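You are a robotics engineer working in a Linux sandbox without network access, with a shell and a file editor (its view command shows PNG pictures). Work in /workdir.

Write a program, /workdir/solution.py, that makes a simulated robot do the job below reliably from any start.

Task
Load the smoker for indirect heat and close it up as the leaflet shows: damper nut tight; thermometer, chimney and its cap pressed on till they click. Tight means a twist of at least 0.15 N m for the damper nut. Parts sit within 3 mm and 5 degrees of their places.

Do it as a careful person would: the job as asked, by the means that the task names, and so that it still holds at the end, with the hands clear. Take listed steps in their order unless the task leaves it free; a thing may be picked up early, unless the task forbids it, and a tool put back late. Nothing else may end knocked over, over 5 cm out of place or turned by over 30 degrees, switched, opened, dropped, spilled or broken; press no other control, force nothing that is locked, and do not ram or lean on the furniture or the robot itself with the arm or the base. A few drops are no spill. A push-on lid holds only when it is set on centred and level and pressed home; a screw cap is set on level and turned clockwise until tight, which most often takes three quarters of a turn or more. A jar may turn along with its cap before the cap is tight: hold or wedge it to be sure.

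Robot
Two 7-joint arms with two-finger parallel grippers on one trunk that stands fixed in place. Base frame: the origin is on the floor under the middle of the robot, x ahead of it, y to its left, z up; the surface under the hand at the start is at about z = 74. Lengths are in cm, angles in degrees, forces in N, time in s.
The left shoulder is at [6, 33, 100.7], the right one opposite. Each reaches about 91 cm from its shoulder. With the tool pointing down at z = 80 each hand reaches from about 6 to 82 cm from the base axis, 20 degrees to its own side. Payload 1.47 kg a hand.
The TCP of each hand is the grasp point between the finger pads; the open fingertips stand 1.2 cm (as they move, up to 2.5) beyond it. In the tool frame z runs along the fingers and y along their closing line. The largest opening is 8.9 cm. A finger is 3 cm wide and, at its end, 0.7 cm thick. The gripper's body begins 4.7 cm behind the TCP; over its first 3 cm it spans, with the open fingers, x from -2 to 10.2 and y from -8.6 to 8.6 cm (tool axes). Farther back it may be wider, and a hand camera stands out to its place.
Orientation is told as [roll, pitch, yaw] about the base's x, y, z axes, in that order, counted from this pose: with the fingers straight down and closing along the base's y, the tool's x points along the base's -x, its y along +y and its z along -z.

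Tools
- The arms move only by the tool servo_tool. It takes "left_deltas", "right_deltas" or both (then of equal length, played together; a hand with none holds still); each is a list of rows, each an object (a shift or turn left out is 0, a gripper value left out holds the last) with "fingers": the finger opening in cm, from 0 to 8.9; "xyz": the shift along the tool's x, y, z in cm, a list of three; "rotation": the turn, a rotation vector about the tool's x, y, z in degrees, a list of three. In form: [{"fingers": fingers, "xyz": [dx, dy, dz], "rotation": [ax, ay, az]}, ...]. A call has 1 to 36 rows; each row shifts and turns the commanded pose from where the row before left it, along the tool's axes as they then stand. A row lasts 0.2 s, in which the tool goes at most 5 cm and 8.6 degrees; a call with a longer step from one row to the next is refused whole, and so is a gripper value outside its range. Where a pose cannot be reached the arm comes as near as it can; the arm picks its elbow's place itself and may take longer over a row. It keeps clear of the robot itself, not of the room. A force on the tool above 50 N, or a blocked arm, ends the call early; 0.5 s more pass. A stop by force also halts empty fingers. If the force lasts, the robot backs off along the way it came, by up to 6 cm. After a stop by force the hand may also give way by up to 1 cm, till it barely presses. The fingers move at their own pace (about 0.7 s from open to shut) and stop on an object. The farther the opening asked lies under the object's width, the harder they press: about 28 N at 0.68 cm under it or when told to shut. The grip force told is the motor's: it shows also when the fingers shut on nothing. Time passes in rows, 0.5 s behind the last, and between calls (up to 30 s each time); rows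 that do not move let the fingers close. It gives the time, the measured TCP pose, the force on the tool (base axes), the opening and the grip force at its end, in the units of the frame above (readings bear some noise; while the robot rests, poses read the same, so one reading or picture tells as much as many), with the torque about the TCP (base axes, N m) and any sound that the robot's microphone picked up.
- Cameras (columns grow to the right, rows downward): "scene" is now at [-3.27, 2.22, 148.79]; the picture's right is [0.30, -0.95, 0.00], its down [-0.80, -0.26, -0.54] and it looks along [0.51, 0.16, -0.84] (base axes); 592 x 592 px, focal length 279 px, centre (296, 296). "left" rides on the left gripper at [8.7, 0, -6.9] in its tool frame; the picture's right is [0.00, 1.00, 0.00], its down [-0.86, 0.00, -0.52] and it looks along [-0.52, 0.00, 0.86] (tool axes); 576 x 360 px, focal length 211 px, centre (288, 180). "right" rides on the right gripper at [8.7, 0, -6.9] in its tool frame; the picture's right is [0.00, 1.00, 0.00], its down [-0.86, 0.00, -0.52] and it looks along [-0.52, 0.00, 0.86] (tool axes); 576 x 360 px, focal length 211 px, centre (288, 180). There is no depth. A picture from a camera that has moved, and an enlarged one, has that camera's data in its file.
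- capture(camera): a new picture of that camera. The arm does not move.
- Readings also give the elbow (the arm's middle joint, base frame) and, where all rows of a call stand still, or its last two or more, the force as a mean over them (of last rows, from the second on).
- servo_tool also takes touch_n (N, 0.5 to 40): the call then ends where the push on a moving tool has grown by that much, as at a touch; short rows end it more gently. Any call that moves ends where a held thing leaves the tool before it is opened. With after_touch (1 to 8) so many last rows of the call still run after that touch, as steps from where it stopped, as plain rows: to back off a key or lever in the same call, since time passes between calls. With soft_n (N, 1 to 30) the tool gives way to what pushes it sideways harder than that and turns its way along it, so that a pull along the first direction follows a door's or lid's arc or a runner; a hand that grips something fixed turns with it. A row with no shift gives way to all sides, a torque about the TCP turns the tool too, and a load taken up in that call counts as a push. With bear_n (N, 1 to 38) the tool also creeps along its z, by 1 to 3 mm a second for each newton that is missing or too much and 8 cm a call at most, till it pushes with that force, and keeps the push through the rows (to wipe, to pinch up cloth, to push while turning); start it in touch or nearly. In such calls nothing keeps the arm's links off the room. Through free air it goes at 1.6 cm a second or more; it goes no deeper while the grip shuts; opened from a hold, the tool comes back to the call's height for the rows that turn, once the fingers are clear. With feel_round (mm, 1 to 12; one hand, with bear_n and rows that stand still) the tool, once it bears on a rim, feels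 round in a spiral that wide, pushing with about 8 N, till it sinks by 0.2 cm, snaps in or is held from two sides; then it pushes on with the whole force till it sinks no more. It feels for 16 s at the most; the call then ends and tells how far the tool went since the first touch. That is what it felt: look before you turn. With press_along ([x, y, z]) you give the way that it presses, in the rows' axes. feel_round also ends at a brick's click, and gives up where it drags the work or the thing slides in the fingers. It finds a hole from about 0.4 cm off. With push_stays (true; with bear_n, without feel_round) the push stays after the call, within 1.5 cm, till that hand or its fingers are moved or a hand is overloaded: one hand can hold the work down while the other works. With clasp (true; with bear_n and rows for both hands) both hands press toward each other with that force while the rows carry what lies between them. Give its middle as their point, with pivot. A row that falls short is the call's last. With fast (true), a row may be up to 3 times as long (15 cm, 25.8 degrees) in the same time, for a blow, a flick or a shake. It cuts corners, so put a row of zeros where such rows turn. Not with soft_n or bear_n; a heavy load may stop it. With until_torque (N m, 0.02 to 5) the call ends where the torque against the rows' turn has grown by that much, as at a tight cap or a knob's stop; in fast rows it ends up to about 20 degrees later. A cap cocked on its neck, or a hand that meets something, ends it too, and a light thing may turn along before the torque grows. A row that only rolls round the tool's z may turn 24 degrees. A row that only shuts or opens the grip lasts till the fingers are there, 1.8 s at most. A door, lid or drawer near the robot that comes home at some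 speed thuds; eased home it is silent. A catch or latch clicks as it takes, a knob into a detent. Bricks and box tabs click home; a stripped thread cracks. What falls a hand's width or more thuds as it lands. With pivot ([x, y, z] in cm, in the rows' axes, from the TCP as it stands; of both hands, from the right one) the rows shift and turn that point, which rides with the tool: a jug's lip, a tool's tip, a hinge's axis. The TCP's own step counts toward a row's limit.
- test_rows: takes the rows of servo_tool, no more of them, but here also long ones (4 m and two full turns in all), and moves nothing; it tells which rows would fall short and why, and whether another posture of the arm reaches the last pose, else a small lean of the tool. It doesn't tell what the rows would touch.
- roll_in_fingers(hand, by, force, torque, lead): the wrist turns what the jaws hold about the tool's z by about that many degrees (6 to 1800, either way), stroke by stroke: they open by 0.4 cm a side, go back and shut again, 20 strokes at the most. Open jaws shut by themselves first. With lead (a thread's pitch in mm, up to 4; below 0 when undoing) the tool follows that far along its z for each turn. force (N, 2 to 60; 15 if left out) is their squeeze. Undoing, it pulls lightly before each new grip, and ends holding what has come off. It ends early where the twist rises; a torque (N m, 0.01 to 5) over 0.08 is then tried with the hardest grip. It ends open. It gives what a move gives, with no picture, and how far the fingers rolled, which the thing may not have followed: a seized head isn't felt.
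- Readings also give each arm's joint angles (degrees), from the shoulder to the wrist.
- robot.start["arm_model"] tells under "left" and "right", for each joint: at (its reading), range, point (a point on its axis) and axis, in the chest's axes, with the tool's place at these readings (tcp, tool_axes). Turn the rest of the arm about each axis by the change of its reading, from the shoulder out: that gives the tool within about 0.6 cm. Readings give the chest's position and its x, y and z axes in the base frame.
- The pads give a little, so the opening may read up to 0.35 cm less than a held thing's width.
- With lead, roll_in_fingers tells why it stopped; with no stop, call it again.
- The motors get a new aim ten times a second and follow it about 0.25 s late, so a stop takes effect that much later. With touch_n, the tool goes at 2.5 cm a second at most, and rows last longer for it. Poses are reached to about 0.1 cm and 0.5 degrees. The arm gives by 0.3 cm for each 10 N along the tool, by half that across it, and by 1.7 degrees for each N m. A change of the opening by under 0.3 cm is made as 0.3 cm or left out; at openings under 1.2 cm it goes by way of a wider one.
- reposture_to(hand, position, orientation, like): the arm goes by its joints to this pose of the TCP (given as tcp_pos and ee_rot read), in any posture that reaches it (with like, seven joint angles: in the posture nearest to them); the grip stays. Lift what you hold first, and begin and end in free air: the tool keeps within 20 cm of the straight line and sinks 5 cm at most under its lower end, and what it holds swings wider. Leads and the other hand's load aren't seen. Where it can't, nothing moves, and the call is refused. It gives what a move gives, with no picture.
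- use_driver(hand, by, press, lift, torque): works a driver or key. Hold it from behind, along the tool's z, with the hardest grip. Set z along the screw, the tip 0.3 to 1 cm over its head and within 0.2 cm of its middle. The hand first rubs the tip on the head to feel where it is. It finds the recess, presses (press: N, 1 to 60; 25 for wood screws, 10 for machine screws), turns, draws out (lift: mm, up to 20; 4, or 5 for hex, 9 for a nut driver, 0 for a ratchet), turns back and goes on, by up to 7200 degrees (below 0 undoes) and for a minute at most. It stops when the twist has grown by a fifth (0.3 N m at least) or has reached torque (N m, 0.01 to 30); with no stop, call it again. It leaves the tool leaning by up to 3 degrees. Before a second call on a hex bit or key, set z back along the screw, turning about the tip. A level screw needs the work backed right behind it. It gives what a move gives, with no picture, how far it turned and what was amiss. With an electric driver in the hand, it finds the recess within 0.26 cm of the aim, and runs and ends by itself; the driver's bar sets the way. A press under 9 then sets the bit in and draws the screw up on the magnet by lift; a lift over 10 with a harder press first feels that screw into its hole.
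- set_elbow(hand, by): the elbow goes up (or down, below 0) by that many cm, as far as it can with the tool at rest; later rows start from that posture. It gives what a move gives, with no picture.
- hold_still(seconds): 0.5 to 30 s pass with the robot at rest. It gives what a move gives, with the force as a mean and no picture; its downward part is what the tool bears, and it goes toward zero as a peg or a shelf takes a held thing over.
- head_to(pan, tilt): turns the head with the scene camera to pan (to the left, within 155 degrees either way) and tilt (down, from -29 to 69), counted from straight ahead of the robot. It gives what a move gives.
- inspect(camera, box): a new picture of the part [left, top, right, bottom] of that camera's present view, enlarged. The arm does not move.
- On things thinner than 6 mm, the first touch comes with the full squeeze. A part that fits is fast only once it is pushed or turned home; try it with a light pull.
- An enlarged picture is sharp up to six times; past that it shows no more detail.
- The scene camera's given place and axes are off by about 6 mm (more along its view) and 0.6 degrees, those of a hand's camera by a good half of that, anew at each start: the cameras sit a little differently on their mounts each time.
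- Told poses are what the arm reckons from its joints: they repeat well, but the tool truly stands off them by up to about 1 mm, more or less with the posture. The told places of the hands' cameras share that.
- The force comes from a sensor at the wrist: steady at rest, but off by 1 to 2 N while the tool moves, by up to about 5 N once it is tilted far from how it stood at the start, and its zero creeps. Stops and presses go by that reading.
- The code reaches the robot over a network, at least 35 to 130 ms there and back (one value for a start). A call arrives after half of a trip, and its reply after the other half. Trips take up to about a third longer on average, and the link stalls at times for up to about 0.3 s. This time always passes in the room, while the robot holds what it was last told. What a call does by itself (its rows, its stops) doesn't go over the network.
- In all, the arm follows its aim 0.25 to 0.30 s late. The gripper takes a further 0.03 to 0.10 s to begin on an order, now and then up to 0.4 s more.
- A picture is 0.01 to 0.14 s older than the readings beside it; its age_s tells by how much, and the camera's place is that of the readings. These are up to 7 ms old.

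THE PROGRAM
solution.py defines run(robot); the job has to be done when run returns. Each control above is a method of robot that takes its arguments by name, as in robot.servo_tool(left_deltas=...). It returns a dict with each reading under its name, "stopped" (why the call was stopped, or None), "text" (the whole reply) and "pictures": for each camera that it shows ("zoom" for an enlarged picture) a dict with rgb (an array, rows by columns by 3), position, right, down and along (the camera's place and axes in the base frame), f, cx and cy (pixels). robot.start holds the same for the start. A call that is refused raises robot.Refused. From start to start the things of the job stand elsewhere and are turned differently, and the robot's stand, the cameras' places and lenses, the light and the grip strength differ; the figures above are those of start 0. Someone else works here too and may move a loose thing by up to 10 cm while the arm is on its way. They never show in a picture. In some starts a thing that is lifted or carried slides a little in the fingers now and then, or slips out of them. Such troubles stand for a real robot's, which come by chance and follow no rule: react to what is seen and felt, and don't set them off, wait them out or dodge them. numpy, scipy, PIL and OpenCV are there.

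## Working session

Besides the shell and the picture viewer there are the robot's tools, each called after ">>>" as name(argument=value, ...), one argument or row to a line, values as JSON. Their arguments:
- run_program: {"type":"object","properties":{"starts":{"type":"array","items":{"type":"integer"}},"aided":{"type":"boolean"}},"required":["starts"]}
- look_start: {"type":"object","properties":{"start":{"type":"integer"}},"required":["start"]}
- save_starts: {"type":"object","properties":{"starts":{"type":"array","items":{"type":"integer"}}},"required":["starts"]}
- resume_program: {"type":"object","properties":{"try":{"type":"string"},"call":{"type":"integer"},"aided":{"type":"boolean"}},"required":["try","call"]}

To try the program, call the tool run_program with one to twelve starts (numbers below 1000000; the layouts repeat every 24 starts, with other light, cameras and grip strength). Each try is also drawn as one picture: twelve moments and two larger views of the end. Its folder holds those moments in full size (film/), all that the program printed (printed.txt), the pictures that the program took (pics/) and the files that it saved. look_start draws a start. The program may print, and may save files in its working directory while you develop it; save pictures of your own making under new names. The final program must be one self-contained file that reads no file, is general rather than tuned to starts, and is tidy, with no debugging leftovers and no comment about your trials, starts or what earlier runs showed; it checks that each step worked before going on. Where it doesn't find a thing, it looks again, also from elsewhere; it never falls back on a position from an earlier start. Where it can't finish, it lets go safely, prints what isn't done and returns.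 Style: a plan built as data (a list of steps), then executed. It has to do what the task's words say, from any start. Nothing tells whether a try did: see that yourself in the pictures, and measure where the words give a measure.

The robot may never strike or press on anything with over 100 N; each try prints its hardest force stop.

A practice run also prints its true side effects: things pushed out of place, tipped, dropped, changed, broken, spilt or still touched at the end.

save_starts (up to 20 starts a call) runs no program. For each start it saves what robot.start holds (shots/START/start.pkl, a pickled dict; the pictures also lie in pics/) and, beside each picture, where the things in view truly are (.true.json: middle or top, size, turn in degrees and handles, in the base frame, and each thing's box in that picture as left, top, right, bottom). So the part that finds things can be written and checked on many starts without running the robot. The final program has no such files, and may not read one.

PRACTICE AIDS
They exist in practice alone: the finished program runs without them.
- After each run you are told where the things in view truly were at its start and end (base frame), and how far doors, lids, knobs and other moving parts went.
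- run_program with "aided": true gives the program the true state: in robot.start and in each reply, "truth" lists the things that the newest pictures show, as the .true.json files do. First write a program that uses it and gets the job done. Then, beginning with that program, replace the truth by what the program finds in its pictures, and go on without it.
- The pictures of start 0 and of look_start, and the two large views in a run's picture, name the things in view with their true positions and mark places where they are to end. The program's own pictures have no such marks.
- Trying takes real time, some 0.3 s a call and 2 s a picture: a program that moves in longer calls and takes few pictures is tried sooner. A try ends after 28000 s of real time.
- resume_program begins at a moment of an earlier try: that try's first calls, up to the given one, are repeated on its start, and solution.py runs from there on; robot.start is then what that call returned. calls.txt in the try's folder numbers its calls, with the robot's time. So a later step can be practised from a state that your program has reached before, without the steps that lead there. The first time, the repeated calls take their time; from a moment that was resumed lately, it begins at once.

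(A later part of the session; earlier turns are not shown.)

```bash
cd /workdir; cat src/40_arm* src/60_scene*
```

```text
# --------------------------------------------------------------------------------------------- arm

class Lost(Setback):
    """The part has left the fingers."""


def pace(start, poses, step, angle):
    """Poses along straight lines through the given ones, at most a step and an angle apart."""
    paced = []
    for a, b in zip([start, *poses], poses):
        distance, turned = gap(a, b)
        count = max(int(np.ceil(max(distance / step, turned / angle) - 1e-6)), 1)
        paced += [between(a, b, (k + 1) / count) for k in range(count)]
    return paced


def rows_through(start, poses):
    motions = [motion_of(inverse(a) @ b) for a, b in zip([start, *poses], poses)]
    return [{"xyz": motion[:3].tolist(), "rotation": motion[3:].tolist()} for motion in motions]


AT_EASE = [10, -50, -30, 127, -23, 97, -95]


class Arm:
    """One arm with its gripper and camera. Both arms share the latest readings."""

    def __init__(self, robot, name, readings):
        self.robot, self.name, self.side, self.readings = robot, name, HANDS[name], readings
        self.shoulder = np.add(readings["chest position"], (6, 33 * self.side, 0))
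        self.camera = Camera(readings["pictures"][name]["position"] - (self.pose @ CAMERA_MOUNT)[:3, 3])
        self.load = None              # the thing in the fingers
        self.load_pose = None         # its pose in the tool frame
        self.clicked = False          # whether a click has been heard since it took its last load

    def read(self, what):
        return self.readings[f"{self.name}_{what}"]

    @property
    def pose(self):
        pose = frame(*self.read("tcp_pos"))
        pose[:3, :3] = Rotation.from_euler("xyz", self.read("ee_rot"), degrees=True).as_matrix()
        return pose @ DOWN

    @property
    def opening(self):
        return max(self.read("grip_width"), 0.0)

    @property
    def load_points(self):
        return apply(self.load_pose, self.load.kind.shape.surface) if self.load else None

    def take(self, part, pose):
        """Notes that the fingers hold a part at a pose in the tool frame."""
        self.load, self.load_pose = part, pose
        part.pose, part.base, part.views = self.pose @ pose, None, ()

    def release(self):
        self.load.trace, self.load = None, None

    def call(self, control, **arguments):
        reply = getattr(self.robot, control)(**arguments)
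        self.readings.update(reply)
        self.clicked |= any(sound in str(reply.get("heard")) for sound in ("snap", "click"))
        if self.load:
            self.load.pose = self.pose @ self.load_pose
        return reply

    def servo(self, rows, **options):
        """Plays the rows. Returns the reply of the call that was stopped, or else of the last."""
        for first in range(0, len(rows), 36):
            reply = self.call("servo_tool", **{f"{self.name}_deltas": rows[first:first + 36]}, **options)
            if reply["stopped"]:
                break
        if self.load and not self.grips():
            raise Lost(f"the {self.load.kind.name} left the fingers")
        return reply

    def grips(self):
        return self.opening > 0.12 and self.read("gripper_force") > 1

    def move(self, *poses, step=3.5, opening=None):
        """Moves through free air. Fingers that are to open do so at the end, and those that are to close do so first."""
        rows = rows_through(self.pose, pace(self.pose, poses, step, 8.2)) + [{}]
        if opening is not None and abs(opening - self.opening) > 0.15:
            fingers = [{"fingers": float(opening)}, {}, {}]
            rows = fingers + rows if opening < self.opening else rows[:-1] + fingers
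        reply = self.servo(rows)
        distance, angle = gap(self.pose, poses[-1])
        if reply["stopped"] or distance > 1 or angle > 4:
            raise Setback(f"the {self.name} arm did not get there: {reply['stopped'] or 'it fell short'}")

    def align(self, pose, within=0.07):
        """Moves a short way, as exactly as the arm can."""
        for _ in range(3):
            distance, angle = gap(self.pose, pose)
            if angle > 0.6:
                self.move(pose, step=1.5)
            elif distance > within:
                self.move(frame(*(pose - self.pose)[:3, 3]) @ self.pose, step=1.5)

    def feel_to(self, pose, force, step=0.4):
        """Moves toward a pose till something resists. Returns how far it then still is from it."""
        self.servo(rows_through(self.pose, pace(self.pose, [pose], step, 2)), touch_n=force)
        return length(pose[:3, 3] - self.pose[:3, 3])

    def bear_down(self, force, feel=None, seconds=1.0):
        """Presses straight down, feeling round for the way in if feel (mm) is given."""
        options = {"feel_round": feel} if feel else {}
        return self.servo([{}] * round(seconds / 0.2), bear_n=force, press_along=(-self.pose[2, :3]).tolist(), **options)

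    def set_fingers(self, opening):
        self.servo([{"fingers": float(np.clip(opening, 0, 8.9))}, {}])

    def unwind(self):
        """Brings the elbow back up where a long reach has left the arm in an awkward posture."""
        if self.read("elbow")[2] < 118 or np.abs(self.read("joint angles")[:3]).max() > 100:
            self.call("reposture_to", hand=self.name, position=self.read("tcp_pos"), orientation=self.read("ee_rot"), like=AT_EASE)

    def can_follow(self, poses):
        kept = [poses[i] for i in np.unique(np.linspace(len(poses) - 1, 0, 34).round().astype(int))]
        reply = self.robot.test_rows(**{f"{self.name}_deltas": rows_through(self.pose, kept)})
        return f"{self.name} hand would fall short" not in reply

    def look(self, points=None):
        """A view from the hand, enlarged to the points if there are any."""
        box = np.array([0, 0, 576, 360])
        if points is not None:
            local = apply(inverse(self.pose @ CAMERA_MOUNT @ twist(self.camera.offset)), points)
            lens = self.robot.start["pictures"][self.name]
            pixels = np.clip(lens["f"] * local[:, :2] / np.maximum(local[:, 2:], 1) + box[2:] / 2, 0, box[2:])
            size = box[2:] * np.clip(((np.ptp(pixels, axis=0) + 16) / box[2:]).max(), 0.2, 1)
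            corner = np.clip((pixels.min(0) + pixels.max(0) - size) / 2, 0, box[2:] - size)
            box = np.r_[corner, corner + size].round().astype(int)
        if box[2] - box[0] > 520:
            picture = self.robot.capture(camera=self.name)["pictures"][self.name]
        else:
            picture = self.robot.inspect(camera=self.name, box=box.tolist())["pictures"]["zoom"]
        return View(picture, self.camera, self.opening)

    def look_at(self, thing):
        shape = thing.kind.shape
        return self.look(apply(thing.pose, shape.middle + 1.4 * (shape.hull - shape.middle)))

    def effort(self, poses):
        """What it takes the arm to go to each of the poses; infinity for those near its limits."""
        strain, turns = self.strain(poses), self.heading(poses)[0] - self.heading(self.pose)[0]
        ways = length(poses[:, :3, 3] - self.pose[:3, 3])
        return np.where(strain < 0.9, strain + ways / 60 + np.abs(turns) / 200, np.inf)

    def heading(self, poses):
        """The tool's yaw, counted within the range that the last joint can turn through."""
        out = poses[..., :3, 3] - 24.7 * poses[..., :3, 2] - self.shoulder
        azimuth = np.degrees(np.arctan2(out[..., 1], out[..., 0]))
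        turned = self.side * (yaw_of(poses @ DOWN) - azimuth) % 360
        return azimuth + self.side * turned, turned

    def forearm(self, poses):
        """Where the wrist joint lies from the shoulder, and by what angle the forearm dips toward it."""
        along = poses[..., :3, 2]
        back = self.shoulder - (poses[..., :3, 3] - 24.7 * along)
        out = 7.6 * unit(back - np.sum(back * along, axis=-1, keepdims=True) * along) - back
        reach = length(out)
        spread = np.arccos(np.clip((35.1 ** 2 + reach ** 2 - 29.8 ** 2) / (70.2 * reach), -1, 1))
        return out, np.degrees(spread - np.arcsin(out[..., 2] / reach)) + 12.7

    def links(self, poses):
        """Points in the middle of the wrist's motor and of the forearm, taken to hang low, as arrays of x, y and z."""
        out, dip = self.forearm(poses)
        back = unit(np.c_[-unit(out[:, :2]), np.tan(np.radians(np.clip(dip / 2, -80, 60)))])
        across = unit(np.cross(poses[:, :3, 2], back))
        return np.transpose(self.shoulder + out + [-5 * across, 5 * across, 0 * back, 7 * back, 14 * back, 21 * back])

    def strain(self, poses):
        """How hard the poses are for the arm: nothing when they are easy, 1 at the limit of what is safe."""
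        along, (out, dip) = poses[..., :3, 2], self.forearm(poses)
        reach = length(out)
        bend = np.degrees(np.arctan2(-along[..., 2], np.sum(along[..., :2] * unit(out[..., :2]), axis=-1))) - dip
        return np.max([np.zeros_like(reach), (reach - 56) / 7, (22 - reach) / 8, (15 - bend) / 40,
                       (np.abs(self.heading(poses)[1] - 176) - 125) / 42], axis=0)
# ------------------------------------------------------------------------------------------- scene

SEEN = 0.3                        # the least support of a thing that is where it is taken to be
CLEARLY = 0.2                     # the gain in support from which a thing counts as having moved
SEARCH_ORDER = [[FIREBOX, LID], [BASKET, PAN, GRATE, BOARD, MEAT, STICK], [BAFFLE],
                [BRIQUETTE, CUP, DAMPER, NUT, THERMOMETER, PIPE, CAP]]
FLOORS = {BOARD: 0.8, FIREBOX: 2.9, PAN: 0.15, GRATE: 0.47, LID: 6.2}
PARKED = {name: frame(26, 52 * side, 110, 100 * side) @ DOWN for name, side in HANDS.items()}


class Scene:
    """What stands on the bench, and the arms that move about over it and look at it."""

    def __init__(self, robot, kinds):
        readings = dict(robot.start)
        self.arms = [Arm(robot, name, readings) for name in HANDS]
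        self.bench = Thing(BENCH, frame(), found=False)
        self.inventory = [self.bench] + [Thing(kind, frame(), found=False) for kind in kinds]

    @property
    def things(self):
        return [thing for thing in self.inventory if all(link.found for link in thing.stack)]

    @property
    def standing(self):
        return [thing for thing in self.things if all(thing is not arm.load for arm in self.arms)]

    def besides(self, thing):
        return [other for other in self.things if other is not thing]

    def relief(self, without=None):
        return Relief([thing for thing in self.standing if thing is not without])

    def relocate(self, thing, pose):
        """Moves a thing in the model, and with it all that rests on it."""
        for other in self.inventory:
            if other.base is thing:
                self.relocate(other, pose @ inverse(thing.pose) @ other.pose)
        thing.pose = pose

    # Getting about.

    def go(self, arm, pose, opening=None, then=()):
        """Takes an arm to a pose, round and over everything known, once the other arm is out of the way."""
        if pose is not PARKED[arm.name]:
            self.make_way(arm)
        poses = route(arm, self.relief(), arm.pose, pose, min(arm.opening, 9 if opening is None else opening), arm.load_points)
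        if poses is None or not arm.can_follow([*poses, *then]):
            raise Setback(f"there is no way for the {arm.name} arm")
        arm.move(*poses, opening=opening)

    def make_way(self, arm):
        for other in self.arms:
            if other is not arm:
                self.park(other)

    def parked(self, arm):
        return gap(arm.pose, PARKED[arm.name])[0] < 3

    def park(self, arm):
        if not self.parked(arm):
            self.go(arm, PARKED[arm.name])
            arm.unwind()

    def hover_over(self, arm, pose, height, opening=None):
        """The highest pose, up to a height over the given one, that suits the arm and is clear of the shelf."""
        poses = np.array([raised(pose, h) for h in [*np.arange(height, HEAD_ROOM, -0.5), HEAD_ROOM]])
        fine = (arm.strain(poses) < 1.05) & (shelf_room(self.bench, poses, hand_points(opening or arm.opening)) > 1.6)
        return poses[np.argmax(fine) if fine.any() else -1]

    # Looking.

    def survey(self, aside=0.0):
        """Looks down on the whole bench and finds whatever is not known yet."""
        views = []
        for arm, spots in zip(self.arms, ((22, 50), (-28, -2))):
            views += self.overhead(arm, [(41 + aside, y + aside, 95 * arm.side) for y in spots])
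        if not self.bench.found:
            for arm in self.arms:
                arm.camera.learn_from_fingers([view for view in views if view.camera is arm.camera])
            self.bench.pose, self.bench.found = find_bench(views), True
        x, y = self.bench.pose[:2, 3]
        for arm, spots in zip(self.arms[::-1], ((-14, -38), (36, 10))):
            views += self.overhead(arm, [(x + 13 - aside, y + spot + aside, 180) for spot in spots])
        fit([self.bench], views)
        self.take_stock(views, (x - 36, y - 60), (x + 34, y + 60))
        fit([thing for thing in self.standing if thing.kind in (FIREBOX, LID, BASKET, PAN, STICK) and not thing.base],
            views, self.things, calibrate=True)
        for thing in self.standing[1:]:
            if not thing.base and thing.views:
                fit([thing], thing.views, self.things, reach=0.3)

    def overhead(self, arm, spots):
        views = []
        for x, y, heading in spots:
            pose = looking_at(np.array([x, y, TABLE]), 39, heading, 90)
            if self.bench.found:
                self.go(arm, pose, 8.9)
            else:
                arm.move(*sweep_poses(arm, arm.pose, pose), opening=8.9)
            views += [arm.look(), arm.look(block(-18, 18, -18, 18, 0, 0) + (x, y, TABLE))]
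        return views

    def look_round(self, point, radius, count):
        """Views of what lies within a radius of a point, from as many different sides as asked."""
        relief, views = self.relief(), []
        poses = np.array([looking_at(point, max(22, 1.8 * radius) + farther, heading, elevation)
                          for farther, heading, elevation in product((0, 8, 18), range(0, 360, 20), (90, 75, 60, 48, 35))])
        eyes, targets = (poses @ CAMERA_MOUNT)[:, :3, 3], point + block(-1.5, 1.5, -1.5, 1.5, 0.5, 0.5)
        screens = [thing for thing in self.standing if length(thing.middle - point) > 2]
        costs = np.array([4 * hidden_by(screens, targets, eye).mean() for eye in eyes])
        room = shelf_room(self.bench, poses, hand_points(8.9))
        costs += length(eyes - point) / 20 + (tilt_of(poses @ DOWN) / 60) ** 2 + np.interp(room, (1.4, 3), (2, 0))
        costs += angle_between(eyes - point, np.array([0, 0, 1])) > 50
        costs[(relief.hand_lift(poses, 8.9, 2) > -2) | (room < 1.4)] = np.inf
        for _ in range(count + 3):
            totals = np.array([np.where(relief.arm_lift(arm, poses) > 0, np.inf, costs + arm.effort(poses)) for arm in self.arms])
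            which, index = np.unravel_index(totals.argmin(), totals.shape)
            if len(views) == count or not np.isfinite(totals.min()):
                break
            costs += 3 * np.clip(1 - angle_between(eyes - point, eyes[index] - point) / 40, 0, 1)
            with suppress(Setback):
                self.go(self.arms[which], poses[index], 8.9)
                views.append(self.arms[which].look(point + radius * np.vstack([np.eye(3), -np.eye(3)])))
        if not views:
            raise Setback("there is nowhere to look from")
        return views

    def shows(self, views, thing):
        """Whether the views take in enough of a thing's place to tell if it is there."""
        spans = [span.sum() for _, _, span in visible_edges(thing, views, self.things).values()]
        return max(spans, default=0) > 2.5 * thing.kind.shape.radius

    def refit(self, thing, views, spread=ON_TABLE, reach=0.7, gain=0.0):
        """Improves a thing's pose by new views. Tells whether they show it within about reach of where it was.

        Its earlier views go on counting unless the new ones clearly show it elsewhere.
        It stays as it is unless its support grows by the gain.
        """
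        others, trial = self.besides(thing), Thing(thing.kind, thing.pose)
        before = support_of(trial, visible_edges(trial, views, others))
        fit([trial], views, others, spread, reach)
        thing.support = trial.support
        if trial.support < SEEN:
            return False
        if thing.views and (trial.support < before + CLEARLY or length(trial.middle - thing.middle) < 0.3):
            views, trial.pose = best_views([*thing.views, *views], thing.middle, 6), thing.pose
            fit([trial], views, others, spread, 0.3)
        thing.views = views
        if not gain or thing.support > before + gain:
            self.relocate(thing, trial.pose)
        return True

    def take_stock(self, views, low, high, floors=()):
        """Forgets loose things that the views no longer show, and searches them for the missing ones."""
        for thing in self.standing[1:]:
            near = best_views(views, thing.middle, 4)
            if not thing.base and sum(self.shows([view], thing) for view in near) >= 2:
                thing.found = self.refit(thing, near)
        for kinds, least in product(SEARCH_ORDER, (0.55, 0.43, 0.33)):
            missing = [thing for thing in self.inventory if not thing.found and thing.kind in kinds]
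            if missing:
                boards = [(t, TABLE + FLOORS[BOARD]) for t in self.things if t.kind is BOARD and BRIQUETTE in kinds]
                for find in search([thing.kind for thing in missing], views, self.things, low, high,
                                   [(self.bench, TABLE), *boards, *floors], least):
                    thing = next(thing for thing in missing if thing.kind is find.kind and not thing.found)
                    self.relocate(thing, find.pose)
                    thing.found, thing.support, thing.views = True, find.support, best_views(views, find.middle, 5)

    def floors_near(self, point, within):
        """The level surfaces near a point, as (the thing each belongs to, height)."""
        return [(thing, thing.pose[2, 3] + FLOORS[thing.kind]) for thing in self.standing
                if thing.kind in FLOORS and length((thing.middle - point)[:2]) < thing.kind.shape.radius + within]

    def examine(self, thing):
        """Finds out from close by, and from several sides, just how a thing lies."""
        small = thing.kind.small
        views = self.look_round(thing.middle, thing.kind.shape.radius + 3 * small, 2 + small)
        if small:
            heights = [TABLE] + [height for _, height in self.floors_near(thing.middle, 2)]
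            pose_freely(thing, views, self.besides(thing), heights)
            thing.views = views
        if thing.support < SEEN if small else not self.refit(thing, views):
            self.look_for(thing)
            raise Setback(f"the {thing.kind.name} is not where it was")

    def look_for(self, thing):
        """Searches round the place of a thing that is no longer there. Returns the views."""
        near, radius = thing.middle, 13 + thing.kind.shape.radius
        thing.found, thing.base = False, None
        floors = [floor for floor in self.floors_near(near, 12) if floor[0].kind is not BOARD]
        views = self.look_round(np.array([*near[:2], TABLE + 3]), radius, 3)
        self.take_stock(views, near[:2] - radius - 8, near[:2] + radius + 8, floors)
        return views

    def find(self, candidates):
        """Those of the things whose place is known, surveying the bench afresh while there are none."""
        for aside in (None, 4, -4):
            if aside:
                self.survey(aside)
            found = [thing for thing in candidates if thing in self.things]
            if found:
                return found
        raise Setback(f"the {candidates[0].kind.name} is nowhere to be seen")
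```

```bash
cd /workdir; cat src/70_handling*
```

```text
# ---------------------------------------------------------------------------------------- handling

IN_HAND, SLID = (0.4, 0.05, 0.5, 1, 8, 1), (1, 0.2, 1, 4, 25, 4)
IN_PLACE = (0.4, 0.4, 0.001, 0.01, 0.01, 4)
NUDGES = [(0, 0), (0, 0.14), (0, -0.14), (0.22, 0), (-0.22, 0), (0, 0.28), (0, -0.28),
          *product((0.25, -0.25), (0.2, -0.2)), (0, 0.07), (0, -0.07)]


class Handler:
    """Takes the things of a scene from place to place."""

    def __init__(self, scene):
        self.scene = scene

    # Planning.

    def options(self, parts, goals, max_tilt):
        scene = self.scene
        found = [way for part in parts for way in transfers(scene.arms, part, goals, scene.things, max_tilt)]
        return sorted(found, key=lambda transfer: transfer.cost + 0.3 * scene.parked(transfer.arm))

    def choose(self, parts, goals, max_tilt):
        """The best transfer of one of the parts to one of the goals that an arm can follow, or None."""
        scene, refused = self.scene, []
        for transfer in self.options(parts, goals, max_tilt):
            arm, part = transfer.arm, transfer.part
            pick, place = transfer.origin @ transfer.grip, raised(transfer.goal @ transfer.carry, transfer.drop)
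            if any(arm is other and max(gap(pick, a)[1], gap(place, b)[1]) < 14 for other, a, b in refused):
                continue
            scene.make_way(arm)
            above_pick, above_place = (scene.hover_over(arm, pose, 7, transfer.opening) for pose in (pick, place))
            there = route(arm, scene.relief(), arm.pose, above_pick, min(arm.opening, transfer.opening))
            onward = there and route(arm, scene.relief(part), above_pick, above_place, transfer.hold.width,
                                     apply(inverse(transfer.carry), part.kind.shape.surface))
            if onward and arm.can_follow([*there, pick]) and arm.can_follow([*there, *onward, place]):
                return transfer
            refused.append((arm, pick, place))
            if len(refused) == 20:
                break
        return None

    def free_spots(self, part):
        """Free places on the bench that lie well apart, those in easy reach of both arms first."""
        bench, relief = self.scene.bench, self.scene.relief(part)
        radius = length((part.kind.shape.corners - part.kind.shape.middle)[:, :2]).max()
        spots = np.array([bench.pose @ frame(x, y) for x, y in product(range(-30, 18, 2), range(-46, 47, 2))
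                          if abs(x) + radius < 29 and abs(y) + radius < 45])
        room = np.vstack([circle(r, 0.1) for r in np.arange(0.5, radius + 2)])
        spots = spots[relief.lift(spots, room, 1) <= 0]
        costs = length(spots[:, :2, 3] - (40, 0)) + 3 * relief.lift(spots, circle(radius + 5, 0), 2)
        chosen = []
        for spot in spots[np.argsort(costs)]:
            if all(gap(spot, other)[0] > 9 for other in chosen):
                chosen.append(spot)
        return chosen

    def stage(self, part, suits=lambda trial: True):
        """Moves a part to a free place, to lie there in a way that suits. Tells whether there was a way."""
        kind = part.kind
        for spot, rest in product(self.free_spots(part)[:6], kind.rests):
            yaws = (0,) if kind.fold == 0 and not tilt_of(rest) else range(0, 360 // (kind.fold or 1), 45)
            poses = [spot @ frame(yaw=yaw) @ rest for yaw in yaws]
            if self.options([part], poses, MAX_TILT):
                poses = [pose for pose in poses if suits(Thing(kind, pose))]
                transfer = poses and self.choose([part], poses, MAX_TILT)
                if transfer:
                    with self.holding(transfer):
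                        self.set_aside(transfer)
                    return True
        return False

    # Carrying.

    @contextmanager
    def holding(self, transfer):
        """Picks the part up. After a setback it is put back, or looked for if it has left the fingers."""
        arm, part = transfer.arm, transfer.part
        try:
            self.pick(transfer)
            yield
        except Setback:
            if arm.load and arm.grips():
                with suppress(Setback):
                    arm.move(self.scene.hover_over(arm, arm.pose, max(transfer.goal[2, 3] + 8 - part.pose[2, 3], 3)), step=1.5)
                    self.set_aside(transfer._replace(goal=transfer.origin, drop=0), insist=True)
            if arm.load:
                self.lay_down(arm)
                self.scene.look_for(part)
            raise

    def pick(self, transfer):
        scene, arm, part, hold = self.scene, transfer.arm, transfer.part, transfer.hold
        scene.go(arm, scene.hover_over(arm, part.pose @ transfer.grip, 7, transfer.opening), transfer.opening)
        for height in (HEAD_ROOM, 0):
            if not scene.refit(part, [arm.look_at(part)], reach=0.6):
                self.back_off(arm, part, "is not where it was")
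            scene.relocate(part, nearest_turn(part.kind, part.pose, transfer.origin))
            target = raised(part.pose @ transfer.grip, height)
            arm.align(raised(target, arm.pose[2, 3] - target[2, 3]), 0.12)
            if arm.feel_to(target, 4) > 0.3:
                self.back_off(arm, part, "is hemmed in")
        arm.align(target, 0.12)
        arm.set_fingers(hold.width - hold.squeeze)
        if not arm.grips() or abs(arm.opening - hold.width) > 0.4:
            arm.set_fingers(transfer.opening)
            self.back_off(arm, part, "was not gripped as it should be")
        slack = (inverse(arm.pose) @ part.pose - inverse(transfer.grip))[:3, 3]
        arm.take(part, frame(slack[0], 0, slack[2]) @ inverse(transfer.carry))
        arm.clicked = False
        if np.allclose(transfer.grip, transfer.carry):
            part.trace = trace_of(part, arm.look_at(part), scene.things)
        arm.move(raised(arm.pose, 1), step=0.5)
        arm.move(scene.hover_over(arm, raised(arm.pose, -1), 4), step=1.5)
        self.check_load(arm, arm.look_at(part))

    def back_off(self, arm, part, reason):
        arm.move(self.scene.hover_over(arm, arm.pose, 4), step=2)
        self.scene.look_for(part)
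        raise Setback(f"the {part.kind.name} {reason}")

    def check_load(self, arm, view):
        """Finds out whether the part has slid in the fingers, and how far."""
        part, others = arm.load, self.scene.besides(arm.load)
        if part.kind.small and hidden_by(others, apply(part.pose, part.kind.shape.outline(apply(inverse(part.pose), view.eye))[0]), view.eye).any():
            return
        before = support_of(part, visible_edges(part, [view], others))
        for trace, spread, reach in ((part.trace, IN_HAND, 0.9), (None, SLID, 1.8)):
            trial = Thing(part.kind, part.pose, trace=trace)
            fit([trial], [view], others, spread, reach, view.tool[:3, :3])
            if trial.support > max(before + CLEARLY, 0.5):
                arm.take(part, inverse(view.tool) @ nearest_turn(part.kind, trial.pose, part.pose))
            if max(trial.support, before) > 0.5:
                break
        part.trace = trace_of(part, view, others)

    def let_go(self, arm):
        if arm.load:
            arm.release()
        arm.set_fingers(release_opening(arm.opening))
        arm.move(raised(arm.pose, 2), step=0.7)
        arm.move(self.scene.hover_over(arm, raised(arm.pose, -2), 8), step=2)

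    def lay_down(self, arm):
        """Lowers what is still in the fingers onto whatever lies below, and lets go."""
        if arm.grips():
            with suppress(Lost):
                arm.feel_to(raised(arm.pose, TABLE - apply(arm.pose, arm.load_points)[:, 2].min()), 3)
        self.let_go(arm)

    def set_aside(self, transfer, insist=False):
        """Sets the part in hand down at the transfer's goal, as a loose thing."""
        arm, part = transfer.arm, transfer.part
        landing = Landing(self, transfer, self.scene.bench, Fit(), insist)
        landing.bring()
        landing.lower(landing.drop or -0.5)
        self.let_go(arm)
        part.pose = nearest_turn(part.kind, transfer.goal, part.pose) if part.kind.fold else transfer.goal
        if not self.scene.refit(part, [arm.look_at(part)]):
            self.scene.look_for(part)

    # Working on a part where it is.

    def reach(self, part, hold, opening, price=lambda arm, poses: 0):
        """Brings an arm to the handiest grip of a hold on a part, with the fingers at an opening."""
        scene = self.scene
        grips, _, costs = grips_of(hold)
        poses = (part.pose @ part.kind.symmetries[None] @ grips[:, None]).reshape(-1, 4, 4)
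        totals, drops = Site(scene.arms, scene.things, part, poses[0, :3, 3]).place_costs(poses, opening, MAX_TILT)
        totals += [np.repeat(costs, len(part.kind.symmetries)) + price(arm, poses) + 0.3 * arm.effort(poses).clip(0, 4)
                   for arm in scene.arms]
        totals[:, drops > 0] = np.inf
        for which, index in zip(*np.unravel_index(np.argsort(totals, axis=None)[:12], totals.shape)):
            arm, pose = scene.arms[which], poses[index]
            with suppress(Setback):
                if np.isfinite(totals[which, index]):
                    scene.go(arm, scene.hover_over(arm, pose, 6, opening + 0.1), opening, then=[pose])
                    arm.move(raised(pose, 1.8), step=2)
                    arm.align(raised(pose, 1.8))
                    return arm, pose
        raise Setback(f"no hand can get at the {part.kind.name}")

    def grip_in_place(self, part, hold, price=lambda arm, poses: 0):
        arm, pose = self.reach(part, hold, hold.width + 1.2, price)
        if arm.feel_to(pose, 4) > 0.3:
            self.let_go(arm)
            raise Setback(f"the fingers do not get round the {part.kind.name}")
        arm.set_fingers(hold.width - hold.squeeze)
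        if not arm.grips():
            self.let_go(arm)
            raise Setback(f"the fingers missed the {part.kind.name}")
        return arm

    def touch_top(self, part, opening):
        """Sets the fingertips on top of a part."""
        top = (*part.kind.shape.middle[:2], part.kind.shape.corners[:, 2].max())
        arm, pose = self.reach(part, Hold((top,), opening, 0, (0,), LEANS, steps(-24, 24, 8), (0, 90), squares=False), opening)
        if arm.feel_to(raised(pose, -1), 2.5, 0.2) < 0.2:
            arm.move(self.scene.hover_over(arm, pose, 6), step=2)
            raise Setback(f"the fingertips missed the {part.kind.name}")
        return arm

    def draw_firebox(self, box, by):
        """Draws the firebox by its rim, the freest way that leads toward the robot. Tells whether there was one."""
        scene = self.scene
        relief = Relief([thing for thing in scene.things if box not in thing.stack])
        shifts = [frame(share * by * np.cos(a), share * by * np.sin(a))
                  for share in (1, 0.85, 0.7, 0.5) for a in np.radians([180, 160, 200, 140, 220])]
        free = [shift for shift in shifts if relief.lift((shift @ box.pose)[None], box.kind.shape.surface, 0.5)[0] <= 0]
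        if not free:
            return False
        shift = min(free, key=lambda shift: shift[0, 3])
        rims = [Hold(((*point, 12.28),), 0.85, 1, (1.5,), spins=(spin, spin + 180))
                for point, spin in (((13.62, 0), 90), ((-13.62, 0), 90), ((0, 9.12), 0), ((0, -9.12), 0))]
        arm = self.grip_in_place(box, min(rims, key=lambda rim: apply(box.pose, rim.points[0])[0]))
        start = arm.pose
        try:
            arm.move(shift @ start, step=0.3)
        finally:
            scene.relocate(box, frame(*(arm.pose - start)[:2, 3]) @ box.pose)
            box.views = ()
            self.let_go(arm)
        scene.examine(box)
        return True


class Fit(NamedTuple):
    """How a part goes into its place."""
    entry: float = 0              # the height over its place from which it has to fit in
    pin: bool = False             # whether it goes onto a pin or into a hole
    max_tilt: float = 35          # of the tool
    detour: tuple = (0, 0)        # how far aside it comes down to its entry


class Landing:
    """A carried part's way to its place."""

    def __init__(self, handler, transfer, base, fit, insist=False):
        self.handler, self.transfer, self.base, self.fit, self.insist = handler, transfer, base, fit, insist
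        self.scene, self.arm, self.part, self.drop = handler.scene, transfer.arm, transfer.part, transfer.drop
        self.seat, self.planned = inverse(base.pose) @ transfer.goal, inverse(transfer.carry)

    def tool(self, height=0.0, aside=(0, 0)):
        """The tool's pose when the part is at a height over its place, and aside from it along the base's axes."""
        goal = self.base.pose @ frame(*aside) @ self.seat
        if self.part.kind.fold == 0:
            goal = nearest_turn(self.part.kind, goal, goal @ self.transfer.carry @ self.arm.load_pose)
        return raised(goal @ inverse(self.arm.load_pose), height)

    @property
    def height(self):
        """How high the part is over its place."""
        return self.arm.pose[2, 3] - self.tool()[2, 3]

    def allow_for_slide(self):
        """Makes sure that the hand still has room at the place after the part has slid in it."""
        distance, angle = gap(self.planned, self.arm.load_pose)
        if distance > 0.25 or angle > 3:
            site = Site([self.arm], self.scene.things, self.part, self.tool()[:3, 3])
            costs, drops = site.place_costs(self.tool()[None], self.transfer.hold.width, self.fit.max_tilt + 20)
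            if np.isfinite(costs.min()):
                self.drop, self.planned = drops[0], self.arm.load_pose
            elif self.insist:
                self.arm.take(self.part, inverse(self.transfer.carry))
            else:
                raise Setback(f"the {self.part.kind.name} has slid too far in the fingers")

    def bring(self):
        """Carries the part to just over its place."""
        scene, arm, detour = self.scene, self.arm, self.fit.detour
        self.allow_for_slide()
        lowest = self.tool(self.drop, detour)
        above = scene.hover_over(arm, lowest, max(scene.relief().lift(lowest[None], arm.load_points, 1)[0] + 1.5, 5))
        scene.go(arm, above)
        self.sight()
        arm.align(self.tool(self.height, detour))

    def sight(self):
        """Looks at the part in hand and at what it goes onto, in one view."""
        scene, part = self.scene, self.part
        near = np.vstack([apply(part.pose, part.kind.shape.hull), part.middle + block(-6, 6, -6, 6, -5, -5)])
        view = self.arm.look(near if part.kind.small else None)
        self.handler.check_load(self.arm, view)
        self.allow_for_slide()
        shown = [thing for thing in self.base.stack if thing is not scene.bench and scene.shows([view], thing)]
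        if shown and max(support_of(thing, visible_edges(thing, [view], scene.things)) for thing in shown) < 0.12:
            raise Setback(f"the {self.base.kind.name} is not where it was")

    def lower(self, height, aside=(0, 0), step=0.16):
        """Lowers the part to a height over its place, or till it touches. Tells whether it got there."""
        self.arm.align(self.tool(self.height, aside))
        if self.height > height:
            self.arm.feel_to(self.tool(height, aside), 3, step)
        return self.height < max(height, 0) + 0.3

    def land(self):
        """Brings the part down till it rests. Where it catches on an edge, the way in is felt for."""
        arm, entry = self.arm, self.fit.entry
        self.bring()
        last_look = max(entry + 0.7, self.drop)
        if self.height > last_look + 1 and self.lower(last_look, self.fit.detour, 0.4):
            self.sight()
        for nudge in [(0, 0)] * 3 if self.fit.pin else NUDGES:
            if self.lower(self.drop or -0.3, nudge):
                return
            if self.height > max(entry, self.drop) + 0.9:
                break
            if self.fit.pin and self.feel_in():
                return
            arm.move(raised(arm.pose, max(entry + 0.7 - self.height, 0) if self.fit.pin else 0.6), step=0.6)
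            self.sight()
        raise Setback(f"the {self.part.kind.name} does not go down")

    def feel_in(self):
        self.arm.bear_down(6, feel=4)
        if self.height < self.fit.entry - 0.3:
            self.arm.feel_to(raised(self.arm.pose, min((self.drop or -0.3) - self.height, -0.1)), 3, 0.16)
        return self.height < self.drop + 0.3
```

```bash
cd /workdir; cat src/80_job*
```

```text
# --------------------------------------------------------------------------------------------- job

ATTEMPTS = 8


class Job:
    """Works through a plan. A step that suffers a setback is taken again."""

    def __init__(self, robot, plan):
        self.plan, self.setbacks = plan, (Setback, robot.Refused)
        self.scene = Scene(robot, [FIREBOX, BOARD] + [step.part for step in plan if isinstance(step, Put)])
        self.handler = Handler(self.scene)
        self.done = {}            # the thing that each finished step has dealt with
        self.tries = Counter()
        self.home = set()         # the parts that have clicked into place
        self.leeway = 4.3         # how far the firebox may yet be drawn from where it stood

    @property
    def left(self):
        return [step for step in self.plan if step not in self.done]

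    def work(self):
        while self.left and self.tries[self.left[0]] < ATTEMPTS:
            self.attempt(self.left[0])

    def attempt(self, step):
        self.tries[step] += 1
        try:
            self.done[step] = step.perform(self)
        except self.setbacks as setback:
            print(f"{step}: {setback}")

    def retire(self):
        """Lets go of whatever is held and takes the hands clear."""
        for arm in self.scene.arms:
            with suppress(*self.setbacks):
                if arm.load:
                    self.handler.lay_down(arm)
                self.scene.park(arm)

    def the(self, kind):
        return self.scene.find([thing for thing in self.scene.inventory if thing.kind is kind])[0]

    def loose(self, kind):
        """The parts of a kind that are still to be placed; only the strays if some have fallen into the firebox."""
        placed = [thing for step, thing in self.done.items() if isinstance(step, Put)]
        parts = self.scene.find([thing for thing in self.scene.inventory if thing.kind is kind and thing not in placed])
        return [part for part in parts if part.middle[2] > TABLE + 3 and lies_over(part.middle, self.the(FIREBOX))] or parts

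    def make_room(self):
        """Draws the open firebox a little toward the robot, once. Tells whether it did."""
        leeway, self.leeway = self.leeway, 0
        return leeway > 0 and not self.the(LID).base and self.handler.draw_firebox(self.the(FIREBOX), leeway)


class Survey:
    def __str__(self):
        return "find the parts"

    def perform(self, job):
        job.scene.survey()


@dataclass(frozen=True, eq=False)
class Put:
    part: Kind
    onto: Kind
    place: tuple                  # of the part's origin, in the frame of what it goes onto
    fit: Fit = Fit()

    def __str__(self):
        return f"put the {self.part.name} in its place"

    def goal(self, job):
        return job.the(self.onto).pose @ frame(*self.place)

    def perform(self, job):
        scene, base = job.scene, job.the(self.onto)
        if job.tries[self] > 1 or not base.views:
            scene.examine(base)
        transfer = self.prepare(job)
        arm, part = transfer.arm, transfer.part
        with job.handler.holding(transfer):
            landing = Landing(job.handler, transfer, base, self.fit)
            landing.land()
            job.handler.let_go(arm)
        part.base = base
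        if arm.clicked:
            job.home.add(part)
        self.verify(job, part, [arm.look_at(part)], dropped=landing.drop > 0)
        return part

    def prepare(self, job):
        """A transfer of a part to the place. If there is none, the part or the firebox is shifted till there is."""
        scene, handler, max_tilt = job.scene, job.handler, self.fit.max_tilt
        for _ in range(4):
            parts = job.loose(self.part)
            if self.part not in (BRIQUETTE, STICK):
                scene.examine(parts[0])
            goals, others = tipped(self.part, self.goal(job)), scene.besides(parts[0])
            transfer = handler.choose(parts, goals, max_tilt)
            if transfer:
                return transfer
            if not (handler.stage(parts[0], lambda trial: transfers(scene.arms, trial, goals, [*others, trial], max_tilt))
                    or job.make_room()):
                break
        raise Setback(f"there is no way to grip the {self.part.name}")

    def seat(self, job, part):
        return nearest_turn(part.kind, self.goal(job), part.pose)

    def offset(self, job, part):
        """How far and by what angle a part is off its place."""
        seat = self.seat(job, part)
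        return length(apply(seat, part.kind.shape.middle) - part.middle), gap(seat, part.pose)[1]

    def verify(self, job, part, views, dropped):
        """Makes sure that a part sits in its place, from more sides if the views leave a doubt."""
        scene, seat = job.scene, self.seat(job, part)
        slack = (inverse(seat) @ part.pose @ frame(*part.kind.shape.middle))
        shift = slack[:3, 3] - part.kind.shape.middle
        shift = seat[:3, :3] @ shift
        pivot = frame(*apply(seat, part.kind.shape.middle))
        settled = frame(*shift[:2]) @ pivot @ frame(yaw=yaw_of(part.pose @ inverse(seat))) @ inverse(pivot) @ seat
        scene.relocate(part, nearest_turn(part.kind, settled, self.goal(job)))
        part.views = ()
        seen = scene.refit(part, views, IN_PLACE, 0.5, gain=0 if dropped else 0.1)
        distance, angle = self.offset(job, part)
        if not seen or part.support < 0.5 or distance > 0.2 or angle > 3:
            views = views + scene.look_round(part.middle, part.kind.shape.radius + 2, 2)
            part.views = ()
            scene.refit(part, views, IN_PLACE, 0.6)
            seen = scene.refit(part, views, ANY_WAY, gain=0.1)
            distance, angle = self.offset(job, part)
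        print(f"{part.kind.name}: {10 * distance:.1f} mm and {angle:.1f} degrees off its place")
        if not seen:
            scene.look_for(part)
            raise Setback(f"the {part.kind.name} is not in its place")
        if (distance > 0.4 or angle > 6) and part not in job.home:
            part.base = None
            raise Setback(f"the {part.kind.name} is off its place")


@dataclass(frozen=True, eq=False)
class Fetch:
    """Moves a part out from behind the smoker while that is open, if the lid would bar the way to it."""
    part: Kind
    lid: Put

    def __str__(self):
        return f"bring the {self.part.name} within reach"

    def perform(self, job):
        scene, part = job.scene, job.the(self.part)
        closed = [Thing(LID, self.lid.goal(job)) if thing.kind is LID else thing for thing in scene.things]
        if ease_of_picking(scene.arms, part, closed) > 7:
            scene.examine(part)
            job.handler.stage(part) or job.make_room() and job.handler.stage(part)


@dataclass(frozen=True, eq=False)
class Tighten:
    part: Kind
    torque: float                 # N m
    lead: float                   # mm

    def __str__(self):
        return f"tighten the {self.part.name}"

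    def perform(self, job):
        nut = job.the(self.part)
        upright = self.part.holds[0]._replace(depths=(0.3,), pitches=(0,))
        arm = job.handler.grip_in_place(nut, upright, lambda arm, poses: np.abs(arm.heading(poses)[1] - 130) / 40)
        try:
            arm.servo([{"rotation": [0, 0, 10]}] * 9 + [{}], bear_n=4)
            for _ in range(4):
                reply = arm.call("roll_in_fingers", hand=arm.name, by=1080, force=15, torque=self.torque, lead=self.lead)
                if "torque asked for" in str(reply["stopped"]):
                    return nut
        finally:
            job.handler.let_go(arm)
        raise Setback(f"the {self.part.name} does not get tight")


@dataclass(frozen=True, eq=False)
class Press:
    part: Kind
    opening: float                # of the fingertips that press on it

    def __str__(self):
        return f"press the {self.part.name} home"

    def perform(self, job):
        part = job.the(self.part)
        if part not in job.home:
            arm = job.handler.touch_top(part, self.opening)
            arm.clicked, touch = False, arm.pose
            for force in (16, 26, 36):
                if not arm.clicked:
                    arm.bear_down(force)
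            arm.move(raised(touch, 1), step=0.7)
            arm.move(job.scene.hover_over(arm, touch, 6), step=2)
            if not arm.clicked:
                raise Setback(f"the {self.part.name} did not click")
            job.home.add(part)
        return part


CELLS = ((-2.62, 5.03), (-2.62, -5.03), (-2.62, 0), (2.62, 0), (2.62, 5.03), (2.62, -5.03))
CLOSE_UP = Put(LID, FIREBOX, (0, 0, 11.5), Fit(0.8))
PLAN = [
    Survey(),
    Put(BASKET, FIREBOX, (-7.2, 0, 2.9), Fit(6.9)),
    *(Put(BRIQUETTE, BASKET, (x, y, 0.4), Fit(1.7)) for x, y in CELLS),
    *(Put(STICK, BASKET, (x, 0, 3.2)) for x in (-2.62, 2.62)),
    Put(PAN, FIREBOX, (7.2, 0, 2.9), Fit(6.9)),
    Put(BAFFLE, FIREBOX, (0, 0, 2.9), Fit(6.9)),
    Put(CUP, FIREBOX, (16.33, 0, 4.25), Fit(2.35, pin=True, detour=(0.5, 0))),
    Put(GRATE, FIREBOX, (0, 0, 9.8), Fit(2.5)),
    Put(MEAT, FIREBOX, (7.2, 0, 10.27)),
    *(Fetch(part, CLOSE_UP) for part in (DAMPER, NUT, THERMOMETER, PIPE, CAP)),
    CLOSE_UP,
    Put(DAMPER, LID, (-7.5, 0, 6.2), Fit(2.1, pin=True)),
    Put(NUT, LID, (-7.5, 0, 7.45), Fit(0.85, pin=True)),
    Tighten(NUT, torque=0.22, lead=1),
    Put(THERMOMETER, LID, (6.6, -4.2, 7), Fit(1.2, pin=True)),
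    Press(THERMOMETER, opening=0),
    Put(PIPE, LID, (8.8, 4, 6.2), Fit(1.3, pin=True, max_tilt=50)),
    Press(PIPE, opening=2.5),
    Put(CAP, LID, (8.8, 4, 6.2 + PIPE_LENGTH - 0.96), Fit(1.0, pin=True)),
    Press(CAP, opening=0),
]


def run(robot):
    job = Job(robot, PLAN)
    try:
        job.work()
    finally:
        job.retire()
        for step in job.left:
            print(f"Not done: {step}.")
```

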